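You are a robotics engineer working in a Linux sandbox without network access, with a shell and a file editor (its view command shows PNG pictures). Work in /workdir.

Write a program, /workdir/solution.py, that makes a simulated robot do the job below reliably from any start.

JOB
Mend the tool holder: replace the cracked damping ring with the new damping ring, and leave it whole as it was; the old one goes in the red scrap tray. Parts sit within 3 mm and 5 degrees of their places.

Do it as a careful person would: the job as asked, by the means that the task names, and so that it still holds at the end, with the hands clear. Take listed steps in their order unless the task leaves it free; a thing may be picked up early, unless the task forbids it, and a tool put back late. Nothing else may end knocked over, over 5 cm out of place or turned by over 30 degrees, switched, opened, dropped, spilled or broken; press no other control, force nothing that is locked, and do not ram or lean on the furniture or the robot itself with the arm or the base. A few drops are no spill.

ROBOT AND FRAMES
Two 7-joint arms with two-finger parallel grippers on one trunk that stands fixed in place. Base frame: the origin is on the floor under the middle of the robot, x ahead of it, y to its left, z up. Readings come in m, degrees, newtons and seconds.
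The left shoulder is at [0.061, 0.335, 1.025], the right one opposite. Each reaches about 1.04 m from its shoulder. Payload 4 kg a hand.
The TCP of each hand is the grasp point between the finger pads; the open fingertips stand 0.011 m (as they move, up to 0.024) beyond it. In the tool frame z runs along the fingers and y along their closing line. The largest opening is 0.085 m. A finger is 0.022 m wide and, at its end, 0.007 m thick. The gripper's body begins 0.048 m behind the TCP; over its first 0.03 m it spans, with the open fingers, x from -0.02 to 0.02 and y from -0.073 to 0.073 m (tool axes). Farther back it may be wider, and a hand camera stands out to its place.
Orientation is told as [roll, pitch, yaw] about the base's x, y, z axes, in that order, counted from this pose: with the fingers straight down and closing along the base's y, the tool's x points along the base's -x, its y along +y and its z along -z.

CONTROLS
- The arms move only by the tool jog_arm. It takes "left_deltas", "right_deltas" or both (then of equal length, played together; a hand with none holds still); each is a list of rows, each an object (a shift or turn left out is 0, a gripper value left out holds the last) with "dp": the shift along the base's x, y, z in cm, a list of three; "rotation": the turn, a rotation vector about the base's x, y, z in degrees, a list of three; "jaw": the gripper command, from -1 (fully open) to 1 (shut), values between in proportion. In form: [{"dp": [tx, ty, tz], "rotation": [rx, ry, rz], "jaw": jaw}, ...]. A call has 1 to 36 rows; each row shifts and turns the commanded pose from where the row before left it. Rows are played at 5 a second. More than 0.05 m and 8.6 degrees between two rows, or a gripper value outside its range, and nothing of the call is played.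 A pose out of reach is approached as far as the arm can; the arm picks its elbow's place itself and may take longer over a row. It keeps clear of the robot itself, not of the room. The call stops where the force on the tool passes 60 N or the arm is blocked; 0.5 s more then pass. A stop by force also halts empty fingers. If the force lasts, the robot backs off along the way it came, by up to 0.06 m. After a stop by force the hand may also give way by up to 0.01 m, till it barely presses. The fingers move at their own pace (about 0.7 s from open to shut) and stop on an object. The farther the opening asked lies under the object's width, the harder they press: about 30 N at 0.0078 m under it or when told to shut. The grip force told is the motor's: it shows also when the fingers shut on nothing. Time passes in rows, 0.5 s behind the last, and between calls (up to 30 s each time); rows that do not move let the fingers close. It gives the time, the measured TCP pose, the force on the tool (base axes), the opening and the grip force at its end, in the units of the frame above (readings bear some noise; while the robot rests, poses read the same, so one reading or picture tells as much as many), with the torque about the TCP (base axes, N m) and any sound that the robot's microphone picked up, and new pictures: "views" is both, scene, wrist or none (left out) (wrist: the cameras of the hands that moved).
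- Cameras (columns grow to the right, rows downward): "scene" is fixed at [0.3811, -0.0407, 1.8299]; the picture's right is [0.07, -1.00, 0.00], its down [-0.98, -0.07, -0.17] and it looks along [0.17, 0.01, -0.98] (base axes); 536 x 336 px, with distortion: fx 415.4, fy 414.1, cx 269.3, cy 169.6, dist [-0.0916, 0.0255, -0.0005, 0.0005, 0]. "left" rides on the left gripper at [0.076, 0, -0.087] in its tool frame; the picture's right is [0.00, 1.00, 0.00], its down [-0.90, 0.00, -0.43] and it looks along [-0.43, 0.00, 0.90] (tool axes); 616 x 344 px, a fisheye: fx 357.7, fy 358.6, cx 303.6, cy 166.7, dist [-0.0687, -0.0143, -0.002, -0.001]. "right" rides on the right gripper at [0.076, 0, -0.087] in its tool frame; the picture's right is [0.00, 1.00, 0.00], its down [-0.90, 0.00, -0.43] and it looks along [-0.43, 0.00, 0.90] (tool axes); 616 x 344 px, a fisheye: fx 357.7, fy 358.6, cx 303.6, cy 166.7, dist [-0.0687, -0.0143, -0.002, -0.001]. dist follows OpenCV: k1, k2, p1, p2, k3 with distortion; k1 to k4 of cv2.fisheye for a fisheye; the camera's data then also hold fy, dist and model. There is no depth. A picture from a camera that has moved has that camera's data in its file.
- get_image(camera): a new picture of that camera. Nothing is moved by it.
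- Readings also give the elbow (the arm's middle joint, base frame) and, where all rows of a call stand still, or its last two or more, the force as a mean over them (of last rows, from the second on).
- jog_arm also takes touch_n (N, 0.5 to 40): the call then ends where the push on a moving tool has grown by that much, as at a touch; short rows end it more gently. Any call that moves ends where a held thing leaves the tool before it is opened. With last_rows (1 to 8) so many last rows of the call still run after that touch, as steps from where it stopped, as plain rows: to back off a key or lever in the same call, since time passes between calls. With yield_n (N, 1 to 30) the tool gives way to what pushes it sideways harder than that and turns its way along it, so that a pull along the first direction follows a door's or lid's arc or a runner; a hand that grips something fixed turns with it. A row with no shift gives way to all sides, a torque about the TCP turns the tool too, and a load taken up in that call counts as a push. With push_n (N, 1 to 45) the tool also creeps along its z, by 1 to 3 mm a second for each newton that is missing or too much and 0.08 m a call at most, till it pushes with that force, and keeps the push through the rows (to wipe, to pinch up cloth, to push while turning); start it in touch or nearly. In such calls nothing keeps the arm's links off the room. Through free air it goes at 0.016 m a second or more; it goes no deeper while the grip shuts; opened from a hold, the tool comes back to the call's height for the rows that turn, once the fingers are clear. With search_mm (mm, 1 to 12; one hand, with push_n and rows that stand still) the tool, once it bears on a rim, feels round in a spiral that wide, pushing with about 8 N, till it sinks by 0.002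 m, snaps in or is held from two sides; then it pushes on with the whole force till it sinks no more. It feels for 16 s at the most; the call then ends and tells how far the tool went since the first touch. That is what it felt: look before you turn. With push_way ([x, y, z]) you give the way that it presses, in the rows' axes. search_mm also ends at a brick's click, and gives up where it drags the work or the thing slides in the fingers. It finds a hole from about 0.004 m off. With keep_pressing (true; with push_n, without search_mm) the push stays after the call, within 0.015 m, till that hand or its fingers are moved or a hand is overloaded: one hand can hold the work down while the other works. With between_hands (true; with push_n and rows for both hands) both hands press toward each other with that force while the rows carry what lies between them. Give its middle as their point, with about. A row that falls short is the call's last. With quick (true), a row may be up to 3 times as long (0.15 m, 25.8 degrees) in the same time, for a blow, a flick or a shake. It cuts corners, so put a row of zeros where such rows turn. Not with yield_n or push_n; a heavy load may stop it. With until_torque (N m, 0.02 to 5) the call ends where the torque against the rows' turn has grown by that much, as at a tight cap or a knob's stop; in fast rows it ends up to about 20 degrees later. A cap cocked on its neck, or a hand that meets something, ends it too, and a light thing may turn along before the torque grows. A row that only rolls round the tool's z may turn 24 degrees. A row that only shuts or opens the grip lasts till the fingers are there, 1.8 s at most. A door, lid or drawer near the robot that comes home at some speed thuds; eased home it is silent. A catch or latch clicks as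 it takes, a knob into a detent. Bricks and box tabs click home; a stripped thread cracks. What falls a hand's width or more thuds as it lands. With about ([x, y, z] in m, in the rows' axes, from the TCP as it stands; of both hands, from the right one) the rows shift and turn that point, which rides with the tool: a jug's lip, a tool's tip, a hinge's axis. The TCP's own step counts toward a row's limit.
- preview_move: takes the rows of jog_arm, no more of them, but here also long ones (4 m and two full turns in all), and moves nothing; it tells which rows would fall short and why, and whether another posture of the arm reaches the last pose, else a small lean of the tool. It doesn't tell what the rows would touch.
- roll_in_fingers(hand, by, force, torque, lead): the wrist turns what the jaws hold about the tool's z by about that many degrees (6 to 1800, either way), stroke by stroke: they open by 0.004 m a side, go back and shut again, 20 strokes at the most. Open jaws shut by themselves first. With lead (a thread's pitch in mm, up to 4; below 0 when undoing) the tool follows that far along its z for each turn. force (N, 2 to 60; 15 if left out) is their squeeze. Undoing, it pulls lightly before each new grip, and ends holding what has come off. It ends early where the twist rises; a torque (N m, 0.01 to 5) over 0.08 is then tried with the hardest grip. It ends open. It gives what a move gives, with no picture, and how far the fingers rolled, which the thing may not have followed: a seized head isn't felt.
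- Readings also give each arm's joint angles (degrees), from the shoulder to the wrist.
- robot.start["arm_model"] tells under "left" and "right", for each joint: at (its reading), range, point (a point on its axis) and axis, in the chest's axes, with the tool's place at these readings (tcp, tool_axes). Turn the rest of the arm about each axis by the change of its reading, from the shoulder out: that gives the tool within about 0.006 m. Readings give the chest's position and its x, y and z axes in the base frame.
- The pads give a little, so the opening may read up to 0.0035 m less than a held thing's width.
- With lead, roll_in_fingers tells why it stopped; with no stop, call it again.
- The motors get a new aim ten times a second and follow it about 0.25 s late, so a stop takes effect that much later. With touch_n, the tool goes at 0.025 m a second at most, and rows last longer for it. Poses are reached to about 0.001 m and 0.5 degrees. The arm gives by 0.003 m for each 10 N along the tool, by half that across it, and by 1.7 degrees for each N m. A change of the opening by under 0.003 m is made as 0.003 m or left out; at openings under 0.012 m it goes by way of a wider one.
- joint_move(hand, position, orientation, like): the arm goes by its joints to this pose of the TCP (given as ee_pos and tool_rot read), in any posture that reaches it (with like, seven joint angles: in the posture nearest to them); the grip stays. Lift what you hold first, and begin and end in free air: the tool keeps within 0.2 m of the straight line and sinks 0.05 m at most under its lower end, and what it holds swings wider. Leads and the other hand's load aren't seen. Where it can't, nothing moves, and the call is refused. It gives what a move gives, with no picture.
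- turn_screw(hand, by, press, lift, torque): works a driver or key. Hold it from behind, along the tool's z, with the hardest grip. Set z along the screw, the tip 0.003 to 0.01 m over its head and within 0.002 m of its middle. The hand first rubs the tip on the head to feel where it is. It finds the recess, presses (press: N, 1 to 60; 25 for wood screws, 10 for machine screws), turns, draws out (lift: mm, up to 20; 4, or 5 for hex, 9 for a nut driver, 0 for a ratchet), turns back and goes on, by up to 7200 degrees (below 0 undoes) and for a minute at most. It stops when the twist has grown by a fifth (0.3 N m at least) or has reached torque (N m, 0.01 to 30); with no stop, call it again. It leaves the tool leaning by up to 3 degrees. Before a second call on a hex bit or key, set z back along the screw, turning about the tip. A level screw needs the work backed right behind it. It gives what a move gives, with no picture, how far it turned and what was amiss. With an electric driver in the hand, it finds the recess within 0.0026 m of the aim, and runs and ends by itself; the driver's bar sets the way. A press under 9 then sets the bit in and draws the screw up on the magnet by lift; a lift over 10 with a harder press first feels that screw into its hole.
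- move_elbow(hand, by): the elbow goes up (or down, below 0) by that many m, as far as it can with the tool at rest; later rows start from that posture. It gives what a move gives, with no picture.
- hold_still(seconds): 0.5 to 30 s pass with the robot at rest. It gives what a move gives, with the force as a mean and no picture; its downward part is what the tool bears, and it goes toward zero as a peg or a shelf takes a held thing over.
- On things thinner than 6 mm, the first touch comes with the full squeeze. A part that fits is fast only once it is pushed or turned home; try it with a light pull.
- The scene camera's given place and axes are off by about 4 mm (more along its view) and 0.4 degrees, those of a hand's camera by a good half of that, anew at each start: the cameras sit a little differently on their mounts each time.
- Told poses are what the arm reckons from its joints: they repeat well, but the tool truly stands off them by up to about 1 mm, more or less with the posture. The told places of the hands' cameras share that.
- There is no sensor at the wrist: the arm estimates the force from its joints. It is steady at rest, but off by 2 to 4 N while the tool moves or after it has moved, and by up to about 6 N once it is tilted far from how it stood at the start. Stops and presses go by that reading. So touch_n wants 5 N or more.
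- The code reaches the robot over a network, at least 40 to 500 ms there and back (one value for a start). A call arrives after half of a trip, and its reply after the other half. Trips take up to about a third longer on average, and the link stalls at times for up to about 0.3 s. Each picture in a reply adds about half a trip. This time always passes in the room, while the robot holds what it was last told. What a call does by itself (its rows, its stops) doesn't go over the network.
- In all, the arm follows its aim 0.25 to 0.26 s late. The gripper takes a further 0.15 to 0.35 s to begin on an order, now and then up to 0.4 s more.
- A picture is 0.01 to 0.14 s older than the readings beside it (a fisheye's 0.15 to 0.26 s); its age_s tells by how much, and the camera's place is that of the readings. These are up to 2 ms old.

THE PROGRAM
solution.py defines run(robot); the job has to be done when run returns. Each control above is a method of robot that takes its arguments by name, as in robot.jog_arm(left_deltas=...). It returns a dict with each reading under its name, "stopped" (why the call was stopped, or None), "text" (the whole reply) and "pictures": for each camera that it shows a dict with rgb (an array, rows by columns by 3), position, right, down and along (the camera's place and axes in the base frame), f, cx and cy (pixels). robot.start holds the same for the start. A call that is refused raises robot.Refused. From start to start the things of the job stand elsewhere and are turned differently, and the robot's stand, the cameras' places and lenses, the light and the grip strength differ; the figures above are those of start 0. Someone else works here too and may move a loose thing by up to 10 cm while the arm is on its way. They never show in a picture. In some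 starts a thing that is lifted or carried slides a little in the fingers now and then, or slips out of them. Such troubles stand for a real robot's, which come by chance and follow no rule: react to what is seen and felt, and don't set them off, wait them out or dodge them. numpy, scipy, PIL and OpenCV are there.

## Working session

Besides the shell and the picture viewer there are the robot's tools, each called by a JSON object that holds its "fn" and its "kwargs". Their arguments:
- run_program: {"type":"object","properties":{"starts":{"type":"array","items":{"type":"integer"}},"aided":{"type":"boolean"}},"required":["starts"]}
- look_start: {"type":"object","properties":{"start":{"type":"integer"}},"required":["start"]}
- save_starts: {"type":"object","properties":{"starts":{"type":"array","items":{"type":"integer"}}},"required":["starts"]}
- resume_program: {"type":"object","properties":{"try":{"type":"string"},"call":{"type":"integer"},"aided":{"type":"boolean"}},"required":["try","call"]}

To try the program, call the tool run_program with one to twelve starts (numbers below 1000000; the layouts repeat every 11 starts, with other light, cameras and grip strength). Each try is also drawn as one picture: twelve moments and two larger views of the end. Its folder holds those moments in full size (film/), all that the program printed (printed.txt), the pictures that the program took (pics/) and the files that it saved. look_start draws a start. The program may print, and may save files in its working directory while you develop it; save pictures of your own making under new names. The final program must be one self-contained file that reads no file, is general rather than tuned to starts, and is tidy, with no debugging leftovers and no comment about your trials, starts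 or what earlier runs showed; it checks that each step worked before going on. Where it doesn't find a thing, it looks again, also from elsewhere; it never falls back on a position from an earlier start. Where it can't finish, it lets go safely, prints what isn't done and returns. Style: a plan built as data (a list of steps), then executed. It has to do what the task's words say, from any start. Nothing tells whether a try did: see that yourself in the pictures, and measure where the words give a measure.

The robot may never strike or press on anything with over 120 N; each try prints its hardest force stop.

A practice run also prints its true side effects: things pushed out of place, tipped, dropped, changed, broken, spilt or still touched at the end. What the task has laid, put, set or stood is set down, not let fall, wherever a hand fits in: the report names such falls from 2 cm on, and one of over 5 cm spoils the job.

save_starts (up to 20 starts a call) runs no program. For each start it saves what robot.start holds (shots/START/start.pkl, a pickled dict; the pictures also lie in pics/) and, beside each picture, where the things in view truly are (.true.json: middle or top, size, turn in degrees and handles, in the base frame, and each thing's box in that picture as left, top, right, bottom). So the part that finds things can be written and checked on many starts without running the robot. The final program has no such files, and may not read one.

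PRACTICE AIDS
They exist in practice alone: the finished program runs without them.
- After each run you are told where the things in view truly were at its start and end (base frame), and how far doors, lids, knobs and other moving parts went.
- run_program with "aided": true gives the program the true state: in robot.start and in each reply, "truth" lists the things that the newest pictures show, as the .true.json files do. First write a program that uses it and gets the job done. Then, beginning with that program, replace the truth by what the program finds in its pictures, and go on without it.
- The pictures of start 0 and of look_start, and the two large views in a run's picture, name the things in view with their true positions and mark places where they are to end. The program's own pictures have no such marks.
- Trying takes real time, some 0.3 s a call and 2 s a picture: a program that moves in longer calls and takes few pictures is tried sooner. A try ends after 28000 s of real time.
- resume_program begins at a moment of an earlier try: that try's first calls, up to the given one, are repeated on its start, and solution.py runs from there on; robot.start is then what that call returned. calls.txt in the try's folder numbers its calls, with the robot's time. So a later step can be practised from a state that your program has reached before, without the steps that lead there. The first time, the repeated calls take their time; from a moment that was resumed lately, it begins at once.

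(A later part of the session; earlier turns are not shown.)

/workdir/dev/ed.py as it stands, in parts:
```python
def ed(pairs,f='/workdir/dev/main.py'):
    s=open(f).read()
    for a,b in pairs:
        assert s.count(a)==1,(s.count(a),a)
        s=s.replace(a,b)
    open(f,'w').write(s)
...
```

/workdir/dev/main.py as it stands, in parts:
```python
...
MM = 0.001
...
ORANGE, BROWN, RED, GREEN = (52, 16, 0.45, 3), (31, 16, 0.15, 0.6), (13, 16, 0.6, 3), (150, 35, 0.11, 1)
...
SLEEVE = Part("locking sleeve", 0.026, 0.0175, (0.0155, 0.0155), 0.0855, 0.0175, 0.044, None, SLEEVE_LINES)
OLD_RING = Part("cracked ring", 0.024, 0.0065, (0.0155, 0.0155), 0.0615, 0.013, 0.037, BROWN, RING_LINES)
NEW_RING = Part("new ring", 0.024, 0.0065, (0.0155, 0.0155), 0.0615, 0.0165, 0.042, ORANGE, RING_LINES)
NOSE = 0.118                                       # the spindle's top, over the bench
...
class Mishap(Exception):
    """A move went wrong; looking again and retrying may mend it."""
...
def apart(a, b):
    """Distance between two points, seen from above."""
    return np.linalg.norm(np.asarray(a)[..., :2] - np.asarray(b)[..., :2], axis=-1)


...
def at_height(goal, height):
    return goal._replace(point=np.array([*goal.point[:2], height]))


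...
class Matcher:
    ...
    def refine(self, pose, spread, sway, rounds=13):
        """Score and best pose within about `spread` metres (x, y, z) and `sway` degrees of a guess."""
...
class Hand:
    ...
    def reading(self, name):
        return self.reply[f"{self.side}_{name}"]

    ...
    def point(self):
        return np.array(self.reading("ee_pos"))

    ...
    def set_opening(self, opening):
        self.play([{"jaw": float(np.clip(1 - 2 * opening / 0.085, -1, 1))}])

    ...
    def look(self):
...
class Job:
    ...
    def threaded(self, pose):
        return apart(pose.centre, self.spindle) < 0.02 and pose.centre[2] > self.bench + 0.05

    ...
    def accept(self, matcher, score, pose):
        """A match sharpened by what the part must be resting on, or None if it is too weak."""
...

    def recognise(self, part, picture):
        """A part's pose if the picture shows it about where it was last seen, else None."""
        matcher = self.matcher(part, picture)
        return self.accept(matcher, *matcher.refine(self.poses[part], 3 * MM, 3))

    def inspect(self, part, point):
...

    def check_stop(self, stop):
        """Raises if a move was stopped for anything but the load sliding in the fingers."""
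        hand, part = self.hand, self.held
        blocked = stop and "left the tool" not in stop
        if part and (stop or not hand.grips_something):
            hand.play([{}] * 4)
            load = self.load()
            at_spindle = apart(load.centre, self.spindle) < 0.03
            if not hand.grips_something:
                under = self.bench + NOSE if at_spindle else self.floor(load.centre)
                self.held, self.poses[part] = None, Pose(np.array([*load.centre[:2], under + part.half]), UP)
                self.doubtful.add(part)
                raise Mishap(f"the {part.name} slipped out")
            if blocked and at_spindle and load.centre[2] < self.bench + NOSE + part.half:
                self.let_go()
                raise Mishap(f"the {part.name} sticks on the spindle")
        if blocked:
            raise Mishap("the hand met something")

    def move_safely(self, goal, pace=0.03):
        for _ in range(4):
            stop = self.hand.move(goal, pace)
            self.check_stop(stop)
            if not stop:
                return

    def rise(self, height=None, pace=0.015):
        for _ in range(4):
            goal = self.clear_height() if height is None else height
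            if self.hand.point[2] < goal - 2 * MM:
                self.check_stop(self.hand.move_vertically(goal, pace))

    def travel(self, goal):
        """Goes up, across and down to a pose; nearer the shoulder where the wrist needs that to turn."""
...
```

```bash
cd /workdir && sed -n 760,1200p dev/main.py
```

```text
                self.check_stop(self.hand.move_vertically(goal, pace))

    def travel(self, goal):
        """Goes up, across and down to a pose; nearer the shoulder where the wrist needs that to turn."""
        self.rise()
        hand, above = self.hand, at_height(goal, max(self.clear_height(), goal.point[2]))
        for by in np.arange(0, 0.21, 0.04):
            way = [hand.drawn_in(hand.pose, by), hand.drawn_in(above, by)] * bool(by) + [above]
            if hand.can_follow(way + [goal]):
                break
        else:
            self.failed.append(goal)
            raise Mishap("a pose is out of reach")
        for pose in way:
            self.move_safely(pose)
        if goal.point[2] < above.point[2]:
            self.move_safely(goal, 0.02)

    def withdraw(self):
        """Goes up and a little toward the shoulder."""
        self.rise()
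        point = at_height(self.hand.drawn_in(self.hand.pose, 0.08), self.bench + 0.22).point
        self.travel(self.choose([(lean, Reach(point, self.hand.easy_yaw(point), lean)) for lean in range(0, 61, 10)], 0.085))

    def view(self, point, yaw, height=NOSE + 0.04):
        """A picture from straight above a point."""
        self.rise()
        if not self.held and self.hand.reading("gripper_width") < 0.06:
            self.hand.set_opening(0.075)
        heights = [self.clear_height()] * bool(self.held) or [self.bench + height, self.bench + height + 0.04]
        self.travel(self.choose([(abs(turn) + 3 * lean + 1000 * z, Reach(np.array([*point[:2], z]), yaw + turn, lean))
                                 for turn, lean, z in product(range(-180, 180, 15), range(0, 51, 10), heights)], 0.075))
        return self.hand.look()

    def off_the_floor(self, goal, spot):
        """Raises a Reach till the fingertips stay over the mat or the tray's floor."""
        lean = np.radians(goal.lean)
        return at_height(goal, max(goal.point[2], self.floor(spot) + 0.023 * np.cos(lean) + 0.011 * abs(np.sin(lean))))

    def grasp(self, part, pose, yaw, lean, flat_lean):
        """The Reach that takes a part; `flat_lean` is the hand's lean while the part lies flat on the mat."""
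        if abs(lean) < 5 and tilt(pose.axis) < 8:
            point = pose.centre + part.depth * UP
        else:
            point = pose.centre - tool_axes(yaw, lean) @ [5 * MM * np.clip(flat_lean / 25, -1, 1), 0, 0.016]
        return self.off_the_floor(Reach(point, yaw, lean), pose.centre)

    def choose_grasp(self, part, pose, opening):
        """Yaw, lean and flat lean of a grasp from which the part can be stood up, or else be laid on its side."""
        if self.threaded(pose) and tilt(pose.axis) < 8:
            return self.work_yaw, 0, 0
        yaws = [self.work_yaw + turn for turn in range(-180, 180, 15)]
        yaws += [bearing(pose.axis), bearing(pose.axis) + 180]
        options, grasps = [], {}
        for yaw, lean in product(yaws, range(-50, 51, 5)):
            forward, sideways, _ = tool_axes(yaw, 0).T @ pose.axis * [-1, 1, 1]
            tipped = np.degrees(np.arctan2(forward, pose.axis[2]))
            if abs(sideways) > 0.45:
                continue
            if abs(tipped) > 125:
                flat_lean, next_lean = lean, wrap(lean - tipped + 90 * np.sign(lean or 1))
            else:
                flat_lean = next_lean = lean - tipped
            if part is OLD_RING and abs(tipped) < 30:
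                next_lean = 0
            goal = self.grasp(part, pose, yaw, lean, flat_lean)
            cost = 0.3 * abs(wrap(yaw - self.work_yaw)) + 500 * abs(sideways) + 60 * (lean != 0)
            options.append((cost + (lean ** 2 + next_lean ** 2) / 12 + 150 * (abs(next_lean) > 62), goal))
            grasps[yaw, lean] = flat_lean
        goal = self.choose(options, opening, part)
        return goal.yaw, goal.lean, grasps[goal.yaw, goal.lean]

    def take(self, part):
        """Takes a part that has just been located, and lifts it clear."""
        hand, pose = self.hand, self.poses[part]
        opening = 2 * part.radius + 0.018
        angles = self.choose_grasp(part, pose, opening)
        goal = self.grasp(part, pose, *angles)
        hand.set_opening(opening)
        if not self.threaded(pose):
            self.travel(at_height(goal, goal.point[2] + 0.05))
            closer = self.recognise(part, hand.look())
            if closer is None or apart(closer.centre, pose.centre) > 0.008:
                raise Mishap(f"the {part.name} has moved")
            if abs(closer.axis[2]) > 0.999:
                pose = self.poses[part] = closer
                goal = self.grasp(part, pose, *angles)
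        self.move_safely(at_height(goal, hand.point[2]), 0.01)
        self.failed.append(goal)
        self.doubtful.add(part)
        if hand.move_vertically(goal.point[2], 0.005, touch_n=9) and hand.point[2] > goal.point[2] + 6 * MM:
            raise Mishap("the fingers met something")
        hand.set_opening(part.grip)
        hand.play([{}] * 4)
        if not hand.grips_something:
            raise Mishap(f"the fingers missed the {part.name}")
        self.held, self.in_hand = part, Pose(hand.axes.T @ (pose.centre - hand.point), hand.axes.T @ pose.axis)
        del self.poses[part]
        self.rise(hand.point[2] + 0.012, 0.004)
        self.failed.pop()
        self.doubtful.discard(part)
        self.rise()

    def examine_load(self):
        """Measures how the held part sits in the fingers, and returns the picture."""
        hand, part = self.hand, self.held
        picture = hand.look()
        self.check_stop("")
        if part is not OLD_RING:
            narrowed = max(0, 1 - hand.reading("gripper_width") / (2 * part.radius)) if part is not SLEEVE else 0
            squash = hand.axes @ np.diag([1 + 0.15 * narrowed, 1 - narrowed, 1]) @ hand.axes.T
            matcher = Matcher(part, [picture], squash=squash)
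            score, pose = max((matcher.refine(self.load(), *doubt) for doubt in ((1.5 * MM, 2), (5 * MM, 10))),
                              key=lambda match: match[0])
            if score > 0.8 * self.SURE[part]:
                self.in_hand = Pose(hand.axes.T @ (pose.centre - hand.point) * [1, 0, 1], hand.axes.T @ pose.axis)
        return picture

    def load(self):
        """The held part's pose."""
        return Pose(self.hand.point + self.hand.axes @ self.in_hand.centre, self.hand.axes @ self.in_hand.axis)

    def upright_lean(self):
        """The lean of the hand that stands the held part upright."""
        x, _, z = self.in_hand.axis
        lean = np.degrees(np.arctan2(x, -z))
        return lean if abs(lean) > 3 else 0

    def holding_at(self, centre, yaw, lean):
        return Reach(centre - tool_axes(yaw, lean) @ self.in_hand.centre, yaw, lean)

    def let_go(self):
        part, self.held = self.held, None
        self.poses[part] = self.load()
        self.hand.set_opening(2 * part.radius + 0.016)
        self.rise()

    def choose_placing(self, spots):
        """A Reach that rests the held part on one of (cost, spot): upright, or else on its side for a new grasp."""
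        part, lean, options = self.held, self.upright_lean(), []
        side = np.sign(lean) * (abs(lean) > 72)
        lean = np.clip(wrap(lean - 90 * side), -50, 50)
        for turn, (cost, spot) in product(range(-180, 180, 20), spots):
            yaw = self.work_yaw + turn
            axis = tool_axes(yaw, lean) @ self.in_hand.axis
            rest = Pose(np.array([*spot, self.floor(spot) + stand_height(part, axis)]), axis)
            goal = self.off_the_floor(self.holding_at(rest.centre, yaw, lean), spot)
            later = [self.grasp(part, rest, yaw, -45 * side, 45 * side)] if side else []
            options.append((cost + 0.6 * abs(turn) + 60 * (turn != 0), goal, *later))
        return self.choose(options, 2 * part.radius + 0.018, part)

    def free_spots(self):
        """(cost, spot) for roomy places on the mat, away from the bench's edge and near the holder."""
        free = (self.seen & (self.heights(self.held) < self.bench + MM)).astype(np.uint8)
        room = cv2.distanceTransform(free, cv2.DIST_L2, 5)[::5, ::5] * CELL
        spots = GRID[::5, ::5]
        forward = (self.spindle - spots) @ unit(self.spindle)
        cost = 1000 * apart(spots, self.spindle) + 4000 * np.maximum(0.065 - room, 0) + 3000 * np.maximum(forward - 0.04, 0)
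        usable = (forward < 0.1) & (room > self.held.radius + 0.005) & (apart(spots, self.hand.shoulder) < 0.65)
        return sorted(zip(cost[usable], spots[usable]), key=lambda pair: pair[0])[:250]

    def set_down(self, goal):
        self.travel(at_height(goal, goal.point[2] + 0.018))
        stop = self.hand.move_vertically(goal.point[2] - MM, 0.004, touch_n=6)
        if "left the tool" in stop:
            self.check_stop(stop)
            self.hand.move_vertically(goal.point[2] - MM, 0.004, touch_n=6)
        self.let_go()

    def put_on_mat(self):
        self.examine_load()
        for _ in range(3):
            goal = self.choose_placing(self.free_spots())
            self.travel(at_height(goal, self.clear_height()))
            picture = self.examine_load()
            if self.held is NEW_RING or NEW_RING in self.poses and self.threaded(self.poses[NEW_RING]):
                break
            self.note_new_ring(picture)
            if NEW_RING not in self.poses or apart(self.poses[NEW_RING].centre, goal.point) > 0.07:
                break
        spot = goal.point + tool_axes(goal.yaw, goal.lean) @ self.in_hand.centre
        self.set_down(self.choose_placing([(0, spot[:2])]))

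    def put_in_tray(self):
        self.locate_tray()
        self.set_down(self.choose_placing([(0, self.tray.centre)]))

    def put_on_spindle(self):
        """Threads the held part onto the spindle; one held askew is first stood on the mat."""
        hand, part = self.hand, self.held
        self.examine_load()
        for gap in (0.022, 0.008, 0.003):
            lean = self.upright_lean()
            entry = self.holding_at(self.on_spindle(NOSE + gap + part.half), self.work_yaw, lean)
            if abs(lean) > 15 or not hand.reaches(entry):
                return self.put_on_mat()
            if gap > 0.02:
                self.travel(entry)
            else:
                self.move_safely(entry, 0.005)
            if gap > 0.005:
                self.examine_load()
        home = self.holding_at(self.on_spindle(part.seat + (2.5 if part is CAP else 0.5) * MM), self.work_yaw, lean)
        stop = hand.move_vertically(home.point[2], 0.003, touch_n=12 if part is NEW_RING else 7)
        if stop and hand.point[2] > entry.point[2] - 7 * MM and hand.grips_something:
            hand.push_down(8, search_mm=5)
            if hand.point[2] > entry.point[2] - 6 * MM:
                self.check_stop("")
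                raise Mishap(f"the {part.name} doesn't go onto the spindle")
        if hand.point[2] > home.point[2] + 1.5 * MM and hand.grips_something:
            hand.move_vertically(home.point[2], 0.003, touch_n=12)
        self.let_go()

    def push_along_spindle(self, part):
        """Pushes down a part that hangs on the spindle, with a finger on each side of it."""
        hand, pose = self.hand, self.poses[part]
        yaw = bearing(pose.axis) + 90 if tilt(pose.axis) > 5 else self.work_yaw
        yaw = self.work_yaw + (yaw - self.work_yaw + 90) % 180 - 90
        top = max(pose.centre[2] + stand_height(part, pose.axis), self.bench + NOSE)
        hand.set_opening(0.036)
        self.travel(Reach(np.array([*self.spindle, max(self.clear_height(), top + FINGER_TIP + 0.005)]), yaw, 0))
        hand.move_vertically(self.bench + part.seat + part.half + FINGER_TIP + MM, 0.004, touch_n=18)
        self.rise(top + FINGER_TIP + 0.01)

    def press_cap(self, force, lowest):
        """Presses on the cap with the fingertips, from a touch or from `lowest`; returns the TCP's height under 20 N."""
        hand = self.hand
        self.travel(Reach(self.on_spindle(CAP.seat + CAP.half + FINGER_TIP + 0.014), self.work_yaw, 0))
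        hand.set_opening(0.02)
        hand.move_vertically(lowest, 0.002, touch_n=6)
        hand.push_down(force)
        hand.push_down(20)
        height = hand.point[2]
        hand.move_vertically(height + 0.015, 0.01)
        return height

    def repeat(self, part, is_done, deliver):
        """Looks at a part and carries it on, till it is where it belongs."""
        for _ in range(TRIES):
            try:
                if not self.held:
                    pose = self.locate(part)
                    if is_done(pose):
                        return
                    hangs = self.threaded(pose) and not self.seated(part, pose)
                    if hangs and (part.tint or part is SLEEVE and tilt(pose.axis) < 8):
                        self.push_along_spindle(part)
                        continue
                    self.take(part)
                deliver()
            except Mishap as mishap:
                print(f"  {mishap}; trying again")
        raise Unfinished(f"the {part.name} isn't in its place after {TRIES} tries")

    # -- the steps of the plan

    def survey(self):
        for hand in self.hands:
            hand.stand_aside()
        self.first_scene = self.scene()
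        picture = next((picture for picture in self.overviews() if self.read_bench(picture)), None)
        if picture is None:
            raise Unfinished("the holder or the tray is nowhere to be seen")
        self.note_new_ring(picture)
        self.map_clutter(picture)
        self.hand = min(self.hands, key=lambda hand: apart(hand.shoulder, self.spindle))
        self.work_yaw = self.hand.easy_yaw(self.on_spindle(0))

    def measure_spindle(self):
        """Finds the spindle's axis, and the error of the camera's mount from views with the hand turned."""
        hand = self.hand
        guesses = np.array(list(product(*[np.arange(-0.032, 0.033, 0.004)] * 2, np.arange(-0.04, 0.041, 0.01))))
        for twist in (0, 60, -60):
            matcher = Matcher(CAP, [self.view(self.spindle, self.work_yaw + twist, 0.2)])
            score, pose = matcher.search(self.on_spindle(CAP.seat) + guesses, np.tile(UP, (len(guesses), 1)))[0]
            if score > self.SURE[CAP] and tilt(pose.axis) < 10:
                break
        else:
            raise Unfinished("the dust cap isn't on the holder")
        self.spindle, self.bench = pose.centre[:2], pose.centre[2] - CAP.seat
        views = []
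        for twist in (90, -90, 0):
            picture = self.view(self.spindle, self.work_yaw + twist)
            matcher = Matcher(CAP, [picture])
            score, pose = max((matcher.refine(Pose(self.on_spindle(CAP.seat), UP), spread, 0) for spread in (4 * MM, 8 * MM)),
                              key=lambda match: match[0])
            if score < self.SURE[CAP]:
                raise Unfinished("the dust cap can't be measured")
            self.map_clutter(picture)
            views.append((hand.axes, pose.centre))
        equations = np.vstack([np.c_[np.eye(3, 2), -axes] for axes, _ in views])
        seen = np.concatenate([centre for _, centre in views])
        self.spindle = np.linalg.lstsq(equations, seen, rcond=None)[0][:2]
        self.pressed_height = self.press_cap(20, self.bench + CAP.seat + 0.015)
        self.bench = self.pressed_height - FINGER_TIP - CAP.half - CAP.seat
        solution = np.linalg.lstsq(equations, seen - np.tile(UP * (self.bench + CAP.seat), 3), rcond=None)[0]
        self.spindle, hand.camera_error = solution[:2], solution[2:]
        self.poses.update({part: Pose(self.on_spindle(part.seat), UP) for part in (OLD_RING, SLEEVE, CAP)})

    def park(self, part):
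        self.repeat(part, lambda pose: tilt(pose.axis) < 8 and apart(pose.centre, self.spindle) > 0.08
                    and beyond_rim(self.tray, pose.centre) > 0, self.put_on_mat)

    def scrap(self, part):
        def lies_in_tray(pose):
            if self.threaded(pose):
                return False
            self.locate_tray()
            return beyond_rim(self.tray, pose.centre) < -0.02 and tilt(pose.axis) < 12
        self.repeat(part, lies_in_tray, self.put_in_tray)

    def fit(self, part):
        self.repeat(part, lambda pose: self.seated(part, pose), self.put_on_spindle)

    def press_home(self, part):
        """Presses till the cap has snapped in, or stands as low as it did before it was taken off."""
        for force in (20, 28, 35):
            gap = self.press_cap(force, self.pressed_height + 4 * MM) - self.pressed_height
            self.fit(part)
            if gap < (2.5 if "snap" in self.hand.last_sound else 0.6) * MM:
                return
        raise Unfinished(f"the {part.name} doesn't snap home")

    def clear_away(self):
        """Sets down what is held and takes the hand away from the work."""
        for step in ([self.put_on_mat] * 2 if self.held else []) + [self.withdraw] * (self.work_yaw is not None):
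            try:
                if self.held or step == self.withdraw:
                    step()
            except (Mishap, self.robot.Refused) as trouble:
                print(f"  {trouble}")


def run(robot):
    job = Job(robot)
    for number, (words, step, *arguments) in enumerate(PLAN):
        try:
            getattr(job, step)(*arguments)
        except (Unfinished, Mishap, robot.Refused) as trouble:
            print(f"Stopped: {trouble}. Not done: " + "; ".join(words for words, *_ in PLAN[number:]) + ".")
            break
    else:
        print("The holder is mended and the cracked ring is in the scrap tray.")
    job.clear_away()
```

```bash
cd /workdir && cat dev/ed.py dev/mk.sh dev/f1.py dev/f2.py && cat dev/sum.sh dev/ev.sh && cat dev/wrap.py
```

```text
def ed(pairs,f='/workdir/dev/main.py'):
    s=open(f).read()
    for a,b in pairs:
        assert s.count(a)==1,(s.count(a),a)
        s=s.replace(a,b)
    open(f,'w').write(s)
def between(a,b,new,f='/workdir/dev/main.py'):
    s=open(f).read(); assert s.count(a)==1,(s.count(a),a); i=s.index(a); j=s.index(b,i)
    open(f,'w').write(s[:i]+new+s[j:])
cd /workdir; cat dev/main.py dev/wrap.py $1 > solution.py; python3 -m pyflakes dev/main.py 2>/dev/null; python3 -c "import ast;ast.parse(open('solution.py').read())"
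_P={'dust cap':0.5,'locking sleeve':0.5,'new ring':0.3,'cracked ring':0.3};_MAXF=3
# practice only: topple parts on purpose, and stand some on their heads
_S=dict(top=set(),inv=set(),blind=False)
_TOP={'dust cap':0.5,'locking sleeve':1.0,'new ring':0.0,'cracked ring':0.0};_INV=0.5
_sd=Job.set_down
def _set_down(j,goal):
    n=j.held.name
    if n not in _S['top']:
        _S['top'].add(n)
        if _F['rng'].random()<_TOP[n]:
            _say('!! FAULT topple',n)
            opts=[(_F['rng'].random()*300,Reach(np.array([*goal.point[:2],j.bench+0.085]),j.work_yaw+t,62)) for t in range(-180,180,20)]
            j.travel(j.choose(opts,0.07,j.held)); j.hand.set_opening(0.075); j.check_stop('left the tool')
    _sd(j,goal); _S['blind']=False
Job.set_down=_set_down
_cg=Job.choose_grasp
def _choose_grasp(j,part,pose,opening):
    _S['flip']=False
    if abs(pose.axis[2])<0.3 and part.name not in _S['inv']:
        _S['inv'].add(part.name)
        if _F['rng'].random()<_INV: _say('!! FAULT invert',part.name); _S['flip']=True; pose=Pose(pose.centre,-pose.axis)
    return _cg(j,part,pose,opening)
Job.choose_grasp=_choose_grasp
_tk=Job.take
def _take(j,part):
    _tk(j,part)
    if _S['flip']: j.in_hand=Pose(j.in_hand.centre,-j.in_hand.axis); _S['blind']=True
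Job.take=_take
_el=Job.examine_load
Job.examine_load=lambda j: j.hand.look() if _S['blind'] else _el(j)
_lg=Job.let_go
def _let_go(j):
    part=j.held; _lg(j)
    if _S['blind']: j.doubtful.add(part); _S['blind']=False
Job.let_go=_let_go
# brief log of a run: only non-motion lines
for r in "$@"; do for f in /workdir/runs/$r*/log.txt; do echo "#### $f"; grep -E '^(==|!!|    (REC|HELD|CHANGES|MEASURE|SURVEY))|left the|SHORT|thud' $f | sed 's/  */ /g;s/\[ /[/g' | cut -c1-150; done; done
# events only: ev.sh run part-word
grep -E "FAULT|SEARCH|INSPECT|REC|CHANGES|HELD|!!|== |T $2" /workdir/runs/$1/log.txt | sh /workdir/dev/fmt.sh | awk '{ if ($1=="T") {last=$0} else { if (last) print last; last=""; print } }'

# ======== development only
import pickle, time, traceback
_N={'dust cap':CAP,'locking sleeve':SLEEVE,'cracked damping ring':OLD_RING,'new damping ring':NEW_RING}
_OUT=[];_LOG=[];_T={};_J=[None]
np.set_printoptions(precision=1,suppress=True,linewidth=250)
def _say(*a): _OUT.append(' '.join(map(str,a)))
_print=print
def print(*a): _say('!!',*a); _print('%.0fs'%_Rob.clock,*a)
class _Rob:
    clock=0;n=0
    def __init__(s,r): s.r=r; s.start=r.start; s.Refused=r.Refused; s.note(r.start)
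    def note(s,r):
        _Rob.clock=r.get('clock',_Rob.clock)
        for t in r.get('truth',[]):
            k=_N.get(t['name'],t['name'])
            if k in _N.values() or k=='red scrap tray':
                o=_T.get(k); j=_J[0]
                if o and (np.linalg.norm(np.array(o['centre'])-t['centre'])>0.0015 or abs(o['tilt']-t['tilt'])>2): _say('        T',t['name'],t['centre'],'yaw',t['yaw'],'tilt',t['tilt'])
                _T[k]=t
    def __getattr__(s,name):
        def f(**kw):
            r=_fault(s.r,name,kw); _Rob.n+=name!='preview_move'
            if name=='preview_move':
                if 'every row' not in r['text']: _say('    PREVIEW',r['text'][:110].replace('\n',' '))
                return r
            h=kw.get('hand') or ('left' if 'left_deltas' in kw else 'right' if 'right_deltas' in kw else None)
            if h and name!='preview_move':
                o={k:v for k,v in kw.items() if k in('touch_n','push_n','search_mm','views')}
                _say('%3d %5.1f'%(_Rob.n,r['clock']),name[:3],np.array(r[h+'_ee_pos'])*1000,np.round(r[h+'_tool_rot']),'F',np.round(r[h+'_ft_force']),'w %.1f gf %.1f'%(r[h+'_gripper_width']*1000,r[h+'_gripper_force']),o or '',(r['stopped'] or '').split(': ',1)[-1][:40],r.get('heard') or '','SHORT' if 'out of reach' in r['text'] else '')
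            s.note(r)
            if r.get('pictures'): _LOG.append(dict(n=_Rob.n,side=h,r={k:v for k,v in r.items() if k!='text'},tag='',T={getattr(k,'name',k):v for k,v in _T.items()}))
            return r
        return f
def _err(part,pose):
    t=_T.get(part)
    if pose is None: return None
    return str(pose.centre*1000)+' tilt %.0f dir %.0f'%(tilt(pose.axis),bearing(pose.axis))+(' ERR %s ttilt %s'%((pose.centre-t['centre'])*1000,t['tilt']) if t else '')
def _state(j): return dict(bench=j.bench,spindle=j.spindle,tray=tuple(j.tray),cam=j.hand.camera_error,poses={p.name:tuple(v) for p,v in j.poses.items()},in_hand=j.in_hand and tuple(j.in_hand),work_yaw=j.work_yaw)
def _patch(cls,name,before=None,after=None):
    f=getattr(cls,name)
    def g(s,*a,**k):
        if before: before(s,*a,**k)
        r=f(s,*a,**k)
        if after: after(s,r,*a,**k)
        return r
    setattr(cls,name,g)
_SC=[]
_patch(Matcher,'refine',after=lambda s,r,*a,**k:_SC.append(round(float(r[0]),2)))
def _b(j,part,pic): _SC.clear(); _LOG[-1].update(tag='rec',part=part.name,around=j.hand.point,state=_state(j))
_patch(Job,'recognise',_b,lambda j,r,part,*a,**k:_say('    REC',part.name,_SC,_err(part,r)))
def _g(j,r,part,around,reach,*a):
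    if reach>0.05: _LOG[-1].update(tag='rec',part=part.name,around=around,state=_state(j))
    else: _LOG[-1].update(tag='inspect',part=part.name,around=around,state=_state(j))
_patch(Job,'guesses',after=_g)
_patch(Matcher,'search',after=lambda m,r,*a,**k:_say('    SEARCH',m.part.name,len(m.pictures),' '.join('%.2f@%.0f,%.0f,%.0f/%.0f'%(s,*p.centre*1000,tilt(p.axis)) for s,p in r[:4])))
_patch(Job,'inspect',after=lambda j,r,part,*a:_say('    INSPECT',part.name,_err(part,r)))
def _e(j,r):
    h=j.hand; _LOG[-1].update(tag='held',part=j.held.name,state=_state(j))
    _say('    HELD',j.held.name,_SC,j.in_hand.centre*1000,'lean %.0f'%j.upright_lean(),_err(j.held,Pose(h.point+h.axes@j.in_hand.centre,h.axes@j.in_hand.axis)))
_patch(Job,'examine_load',lambda j:_SC.clear(),_e)
_patch(Job,'locate_tray',after=lambda j,r:_say('    TRAY',j.tray.centre*1000,j.tray.sides*1000,_T.get('red scrap tray',{}).get('centre')))
_patch(Job,'survey',lambda j:_J.__setitem__(0,j),lambda j,r:_say('    SURVEY',j.bench,j.spindle*1000,j.hand.side,[p.name for p in j.poses]))
_patch(Job,'measure_spindle',lambda j:_SC.clear(),lambda j,r:_say('    MEASURE',_SC,'%.4f'%j.bench,j.spindle*1000,j.hand.camera_error*1000))
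_patch(Job,'changes',after=lambda j,r,part:_say('    CHANGES',np.array(r)*1000))
for _n in ('park','scrap','fit','press_home','take','push_along_spindle'): _patch(Job,_n,lambda j,p,*a,_n=_n:_say('==',_n,p.name))
_P={};_MAXF=0;_F=dict(n=0,jaw=0)
def _fault(r,name,kw):
    j=_J[0]; key=next((k for k in kw if k.endswith('_deltas')),None)
    if name=='jog_arm':
        rows=kw[key]
        for row in rows: _F['jaw']=row.get('jaw',_F['jaw'])
        if j and j.held and len(rows)>=4 and 'dp' in rows[0] and len(kw)==1 and _F['n']<_MAXF and _F['rng'].random()<_P.get(j.held.name,0):
            _F['n']+=1; k=int(_F['rng'].integers(0,len(rows)-2)); _say('!! FAULT',j.held.name,k,len(rows))
            rows=[dict(x) for x in rows[:k+4]]; rows[k]['jaw']=1-2*(2*j.held.radius+0.007)/0.085
            r.jog_arm(**{key:rows}); out=r.jog_arm(**{key:[{'jaw':_F['jaw']}]}); _Rob.n+=1
            out['stopped']='the held thing left the tool'; return out
    return getattr(r,name)(**kw)
_run=run
def run(robot):
    _F['rng']=np.random.default_rng(int(robot.start['pictures']['scene']['rgb'][::9,::9].sum()))
    try: _run(_Rob(robot))
    finally:
        open('log.txt','w').write('\n'.join(_OUT)+'\n'); pickle.dump(_LOG,open('log2.pkl','wb'))
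```

```bash
cd /workdir && cp dev/main.py dev/main_c4.py && cat > tmp/e.py <<'EOF'
import sys; sys.path.insert(0,'/workdir/dev')
from ed import *
ed([
('0.0615, 0.013, 0.037, BROWN','0.0615, 0.013, 0.0, BROWN'),
('''    def recognise(self, part, picture):
        """A part's pose if the picture shows it about where it was last seen, else None."""
        matcher = self.matcher(part, picture)
        return self.accept(matcher, *matcher.refine(self.poses[part], 3 * MM, 3))
''','''    def recognise(self, part, picture, trust=1.0):
        """A part's pose if the picture shows it about where it was last seen, else None."""
        matcher = self.matcher(part, picture)
        score, pose = matcher.refine(self.poses[part], 3 * MM, 3)
        return self.accept(matcher, trust * score, pose)
'''),
('''    def check_stop(self, stop):
''','''    def has_grip(self):
        """Whether the fingers press on something other than the bare spindle."""
        hand = self.hand
        astride = apart(hand.point, self.spindle) < 0.02 and hand.point[2] < self.bench + NOSE + 0.01
        return hand.grips_something and not (astride and hand.reading("gripper_width") < 0.034)

    def check_stop(self, stop):
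'''),
('''        if part and (stop or not hand.grips_something):
''','''        if part and (stop or not self.has_grip()):
'''),
('''            if not hand.grips_something:
                under =''','''            if not self.has_grip():
                hand.set_opening(2 * part.radius + 0.016)
                under ='''),
('''        hand.set_opening(opening)
        if not self.threaded(pose):
            self.travel(at_height(goal, goal.point[2] + 0.05))
            closer = self.recognise(part, hand.look())
''','''        self.failed.append(goal)
        self.doubtful.add(part)
        hand.set_opening(opening)
        if not self.threaded(pose):
            self.travel(at_height(goal, goal.point[2] + 0.05))
            closer = self.recognise(part, hand.look(), trust=1.5)
'''),
('''        self.move_safely(at_height(goal, hand.point[2]), 0.01)
        self.failed.append(goal)
        self.doubtful.add(part)
''','''        self.move_safely(at_height(goal, hand.point[2]), 0.01)
'''),
('''        if not hand.grips_something:
            raise Mishap(f"the fingers missed the {part.name}")
''','''        if not self.has_grip():
            hand.set_opening(opening)
            raise Mishap(f"the fingers missed the {part.name}")
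'''),
('''        self.rise(hand.point[2] + 0.012, 0.004)
        self.failed.pop()
        self.doubtful.discard(part)
        self.rise()
''','''        self.rise(hand.point[2] + 0.012, 0.004)
        self.failed.pop()
        self.doubtful.discard(part)
        self.rise(pace=0.005 if self.threaded(pose) else 0.015)
'''),
])
EOF
python3 tmp/e.py && cp dev/main.py solution.py && python3 -c "import ast;ast.parse(open('solution.py').read())"
```

```text
(no output)
```

{"fn": "run_program", "kwargs": {"starts": [110,111,112,113]}}

```text
start 110: the program ran to its end; ended at 409 s after 210 calls; force stops 0; side effects: none; picture: runs/032_start110/film.png
truly, at the start (base frame, m): new damping ring middle [0.699, -0.165, 0.857], turned 135.0 degrees; locking sleeve middle [0.62, -0.06, 0.936], turned -90.0 degrees; dust cap middle [0.62, -0.06, 0.964], turned -90.0 degrees; scrap tray top [0.56, 0.075, 0.854], turned -90.0 degrees; red scrap tray middle [0.56, 0.075, 0.861], turned -90.0 degrees; face gear middle [0.655, -0.31, 0.857], turned -90.0 degrees; scorched armature middle [0.57, -0.5, 0.871], turned -90.0 degrees; grease brush middle [0.495, -0.52, 0.858], turned -90.0 degrees
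truly, at the end (base frame, m): new damping ring middle [0.62, -0.06, 0.912], turned 130.0 degrees; locking sleeve middle [0.62, -0.061, 0.936], turned -94.0 degrees; dust cap middle [0.62, -0.06, 0.964], turned 55.0 degrees; cracked damping ring middle [0.558, 0.073, 0.861], turned -91.0 degrees; scrap tray top [0.56, 0.075, 0.854], turned -90.0 degrees; red scrap tray middle [0.56, 0.075, 0.861], turned -90.0 degrees; face gear middle [0.655, -0.31, 0.857], turned -90.0 degrees
truly, parts that move: ball bearing started in its seat slides from 0 (shut) to 6 (open) mm: 0 at the start, 0 to 0 on the way, 0 at the end; press ram slides from 0 (shut) to 32 (open) mm: 0 at the start, 0 to 0 on the way, 0 at the end; fuse test key slides from 0 (shut) to 2 (open) mm: -0 at the start, -0 to -0 on the way, -0 at the end; armature tester switch turns from -9 (shut) to 9 (open) degrees: -9 at the start, -9 to -9 on the way, -9 at the end
  the dust cap slipped out; trying again
The holder is mended and the cracked ring is in the scrap tray.

start 111: the program ran to its end; ended at 342 s after 222 calls; force stops 0; side effects: none; picture: runs/032_start111/film.png
truly, at the start (base frame, m): new damping ring middle [0.607, 0.001, 0.857], turned -71.0 degrees; locking sleeve middle [0.52, -0.01, 0.936], turned -90.0 degrees; dust cap middle [0.52, -0.01, 0.964], turned -90.0 degrees; cracked damping ring middle [0.52, -0.01, 0.912], turned -90.0 degrees; scrap tray top [0.46, 0.125, 0.854], turned -90.0 degrees; red scrap tray middle [0.46, 0.125, 0.861], turned -90.0 degrees; face gear middle [0.555, -0.26, 0.857], turned -90.0 degrees; ball bearing started in its seat middle [0.675, -0.3, 0.872], slid to 0.0 (shut 0.0, open 0.006); scorched armature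 middle [0.47, -0.45, 0.871], turned -90.0 degrees; motor end shield middle [0.675, -0.3, 0.86], turned -90.0 degrees; new armature middle [0.545, -0.45, 0.871], turned -90.0 degrees; grease brush middle [0.395, -0.47, 0.858], turned -90.0 degrees; press ram middle [0.84, -0.22, 1.042], slid to 0.0 (shut 0.0, open 0.032)
truly, at the end (base frame, m): new damping ring middle [0.52, -0.01, 0.912], turned -42.0 degrees; locking sleeve middle [0.52, -0.01, 0.936], turned -90.0 degrees; dust cap middle [0.52, -0.01, 0.964], turned -92.0 degrees; cracked damping ring middle [0.457, 0.122, 0.861], turned -89.0 degrees; scrap tray top [0.46, 0.125, 0.854], turned -90.0 degrees; red scrap tray middle [0.46, 0.125, 0.861], turned -90.0 degrees; face gear middle [0.555, -0.26, 0.857], turned -90.0 degrees
truly, parts that move: ball bearing started in its seat slides from 0 (shut) to 6 (open) mm: 0 at the start, 0 to 0 on the way, 0 at the end; press ram slides from 0 (shut) to 32 (open) mm: 0 at the start, 0 to 0 on the way, 0 at the end; fuse test key slides from 0 (shut) to 2 (open) mm: -0 at the start, -0 to -0 on the way, -0 at the end; armature tester switch turns from -9 (shut) to 9 (open) degrees: -9 at the start, -9 to -9 on the way, -9 at the end
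  the new ring has moved; trying again
The holder is mended and the cracked ring is in the scrap tray.

start 112: the program ran to its end; ended at 421 s after 265 calls; force stops 0; side effects: none; picture: runs/032_start112/film.png
truly, at the start (base frame, m): new damping ring middle [0.545, -0.438, 0.857], turned -149.0 degrees; locking sleeve middle [0.431, -0.445, 0.936], turned -135.0 degrees; dust cap middle [0.431, -0.445, 0.964], turned -135.0 degrees; cracked damping ring middle [0.431, -0.445, 0.912], turned -135.0 degrees; scrap tray top [0.484, -0.307, 0.854], turned -135.0 degrees; face gear middle [0.279, -0.647, 0.857], turned -135.0 degrees; red scrap tray middle [0.484, -0.307, 0.861], turned -135.0 degrees; ball bearing started in its seat middle [0.336, -0.76, 0.872], slid to 0.0 (shut 0.0, open 0.006); press ram middle [0.509, -0.82, 1.042], slid to 0.0 (shut 0.0, open 0.032)
truly, at the end (base frame, m): new damping ring middle [0.432, -0.445, 0.912], turned -149.0 degrees; locking sleeve middle [0.431, -0.445, 0.936], turned -164.0 degrees; dust cap middle [0.431, -0.445, 0.964], turned -135.0 degrees; cracked damping ring middle [0.481, -0.307, 0.861], turned -141.0 degrees; scrap tray top [0.484, -0.307, 0.854], turned -135.0 degrees; red scrap tray middle [0.484, -0.307, 0.861], turned -135.0 degrees; face gear middle [0.279, -0.647, 0.857], turned -135.0 degrees
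truly, parts that move: ball bearing started in its seat slides from 0 (shut) to 6 (open) mm: 0 at the start, 0 to 0 on the way, 0 at the end; press ram slides from 0 (shut) to 32 (open) mm: 0 at the start, 0 to 0 on the way, 0 at the end; press lever turns from 0 (shut) to 140 (open) degrees: -0 at the start, -0 to -0 on the way, -0 at the end; fuse test key slides from 0 (shut) to 2 (open) mm: -0 at the start, -0 to -0 on the way, -0 at the end; armature tester switch turns from -9 (shut) to 9 (open) degrees: -9 at the start, -9 to -9 on the way, -9 at the end; crank gear in the case turns from 0 (shut) to 360 (open) degrees: -0 at the start, -0 to -0 on the way, -0 at the end
  the new ring has moved; trying again
  the locking sleeve slipped out; trying again
  the locking sleeve slipped out; trying again
The holder is mended and the cracked ring is in the scrap tray.

start 113: the program ran to its end; ended at 338 s after 229 calls; force stops 0; side effects: none; picture: runs/032_start113/film.png
truly, at the start (base frame, m): new damping ring middle [0.562, 0.015, 0.857], turned 50.0 degrees; locking sleeve middle [0.62, 0.14, 0.936], turned -90.0 degrees; dust cap middle [0.62, 0.14, 0.964], turned -90.0 degrees; cracked damping ring middle [0.62, 0.14, 0.912], turned -90.0 degrees; scrap tray top [0.56, 0.275, 0.854], turned -90.0 degrees; red scrap tray middle [0.56, 0.275, 0.861], turned -90.0 degrees
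truly, at the end (base frame, m): new damping ring middle [0.62, 0.14, 0.912], turned 44.0 degrees; locking sleeve middle [0.62, 0.14, 0.936], turned -90.0 degrees; dust cap middle [0.62, 0.14, 0.964], turned -90.0 degrees; cracked damping ring middle [0.557, 0.271, 0.861], turned -93.0 degrees; scrap tray top [0.56, 0.275, 0.854], turned -90.0 degrees; red scrap tray middle [0.56, 0.275, 0.861], turned -90.0 degrees
truly, parts that move: ball bearing started in its seat slides from 0 (shut) to 6 (open) mm: 0 at the start, 0 to 0 on the way, 0 at the end; press ram slides from 0 (shut) to 32 (open) mm: 0 at the start, 0 to 0 on the way, 0 at the end; crank gear in the case turns from 0 (shut) to 360 (open) degrees: -0 at the start, -0 to -0 on the way, -0 at the end; fuse test key slides from 0 (shut) to 2 (open) mm: -0 at the start, -0 to -0 on the way, -0 at the end
  the new ring has moved; trying again
The holder is mended and the cracked ring is in the scrap tray.
```

View /workdir/runs/032_start110/film.png

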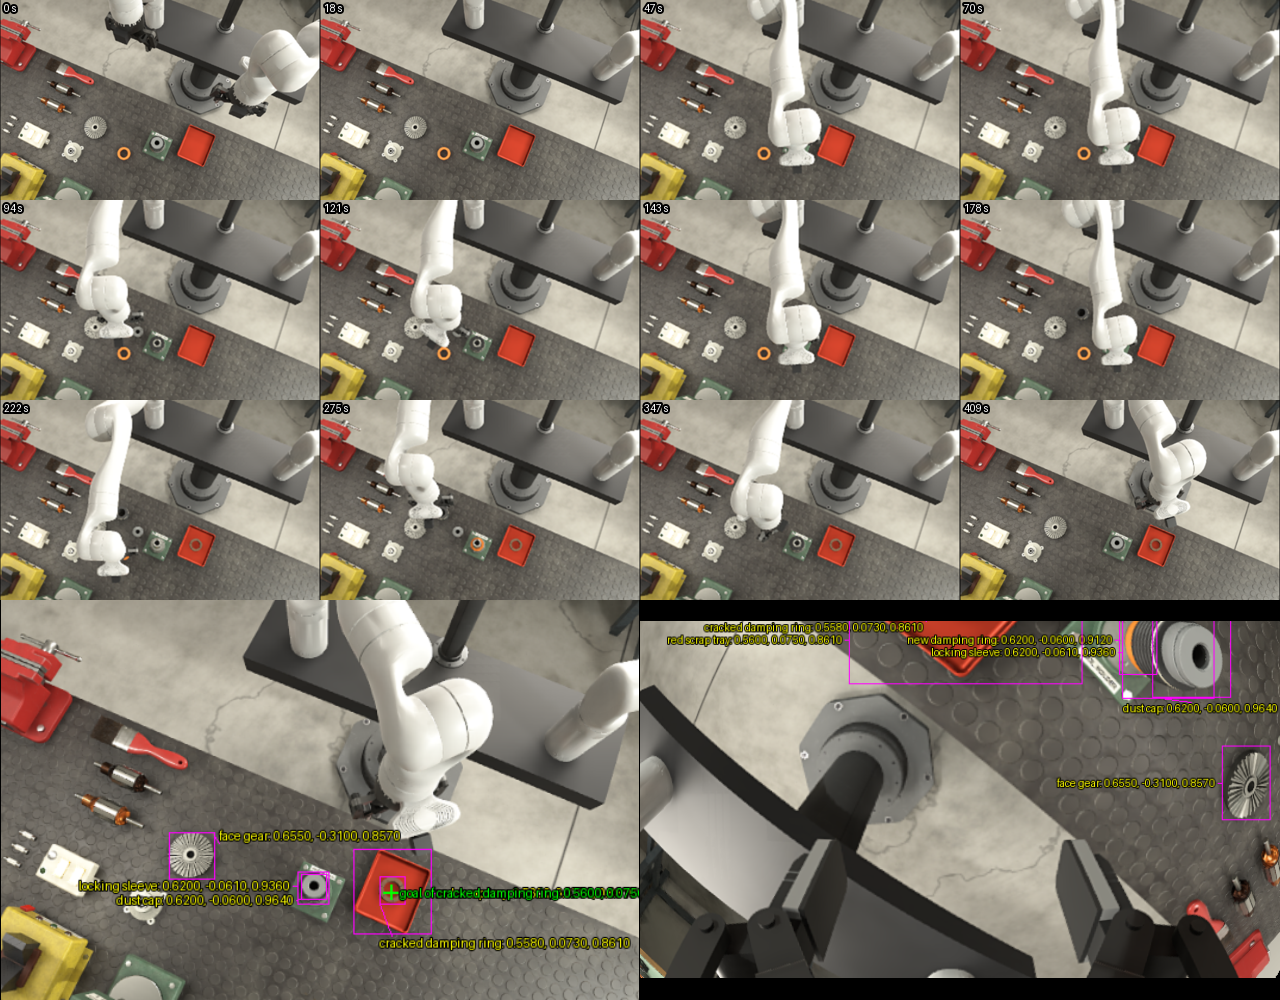

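```bash
cd /workdir && ls runs/032_start112/pics | grep png | tr '\n' ' '; cat > tmp/mont.py <<'EOF'
import sys,glob,cv2,numpy as np
run=sys.argv[1]; idx=[int(i) for i in sys.argv[2].split(',')]; cols=int(sys.argv[3]); sc=float(sys.argv[4])
fs=sorted(glob.glob(f'/workdir/runs/{run}/pics/*.png'))
ims=[]
for i in idx:
    im=cv2.imread(fs[i]); im=cv2.resize(im,(int(616*sc),int(344*sc)),interpolation=cv2.INTER_CUBIC); cv2.putText(im,fs[i].split('/')[-1],(4,14),0,0.45,(0,255,255),1); ims.append(im)
while len(ims)%cols: ims.append(ims[0]*0)
cv2.imwrite('/workdir/tmp/m.png',np.vstack([np.hstack(ims[i:i+cols]) for i in range(0,len(ims),cols)]))
EOF
python3 tmp/mont.py 032_start113 6,8,12,13,15,16 2 1.0
```

```text
000_left.png 000_right.png 000_scene.png 005_scene.png 006_scene.png 009_right.png 013_right.png 018_right.png 022_right.png 036_right.png 046_right.png 050_right.png 062_right.png 066_right.png 077_right.png 080_right.png 091_right.png 095_right.png 107_right.png 117_right.png 121_right.png 124_right.png 130_right.png 134_right.png 138_right.png 141_right.png 147_right.png 155_right.png 158_right.png 161_right.png 170_right.png 173_right.png 179_right.png 191_right.png 194_right.png 198_right.png 203_right.png 215_right.png 219_right.png 222_right.png 228_right.png 235_right.png 239_right.png 241_right.png 251_right.png 254_right.png 259_right.png 267_right.png 270_right.png 274_right.png 284_right.png 298_right.png 301_right.png 304_right.png 
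```

View /workdir/tmp/m.png

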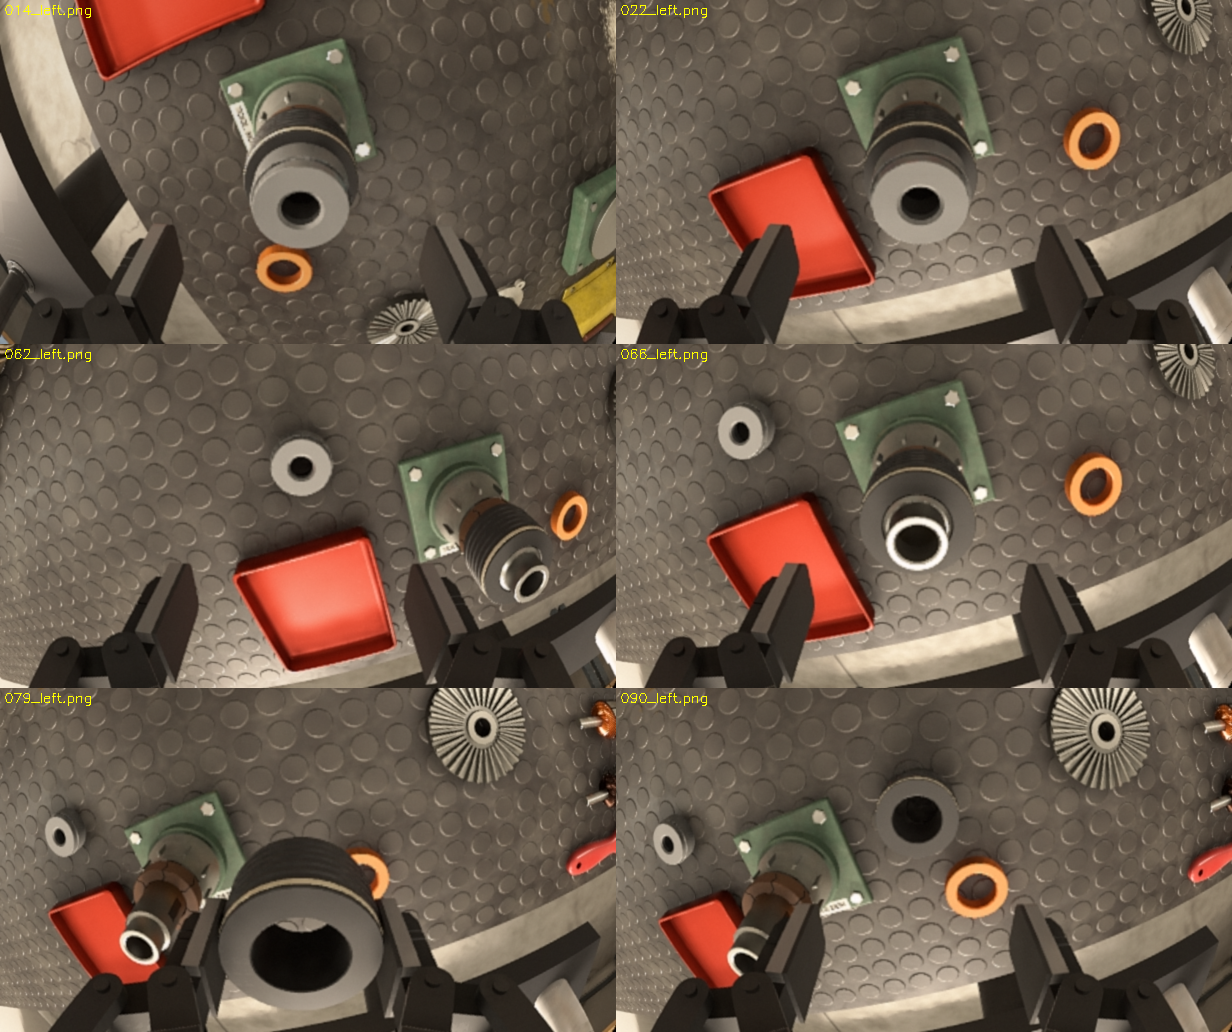

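```bash
cd /workdir && cp dev/main.py dev/main_fallback032.py && sh dev/mk.sh dev/f1.py
```

```text
(no output)
```

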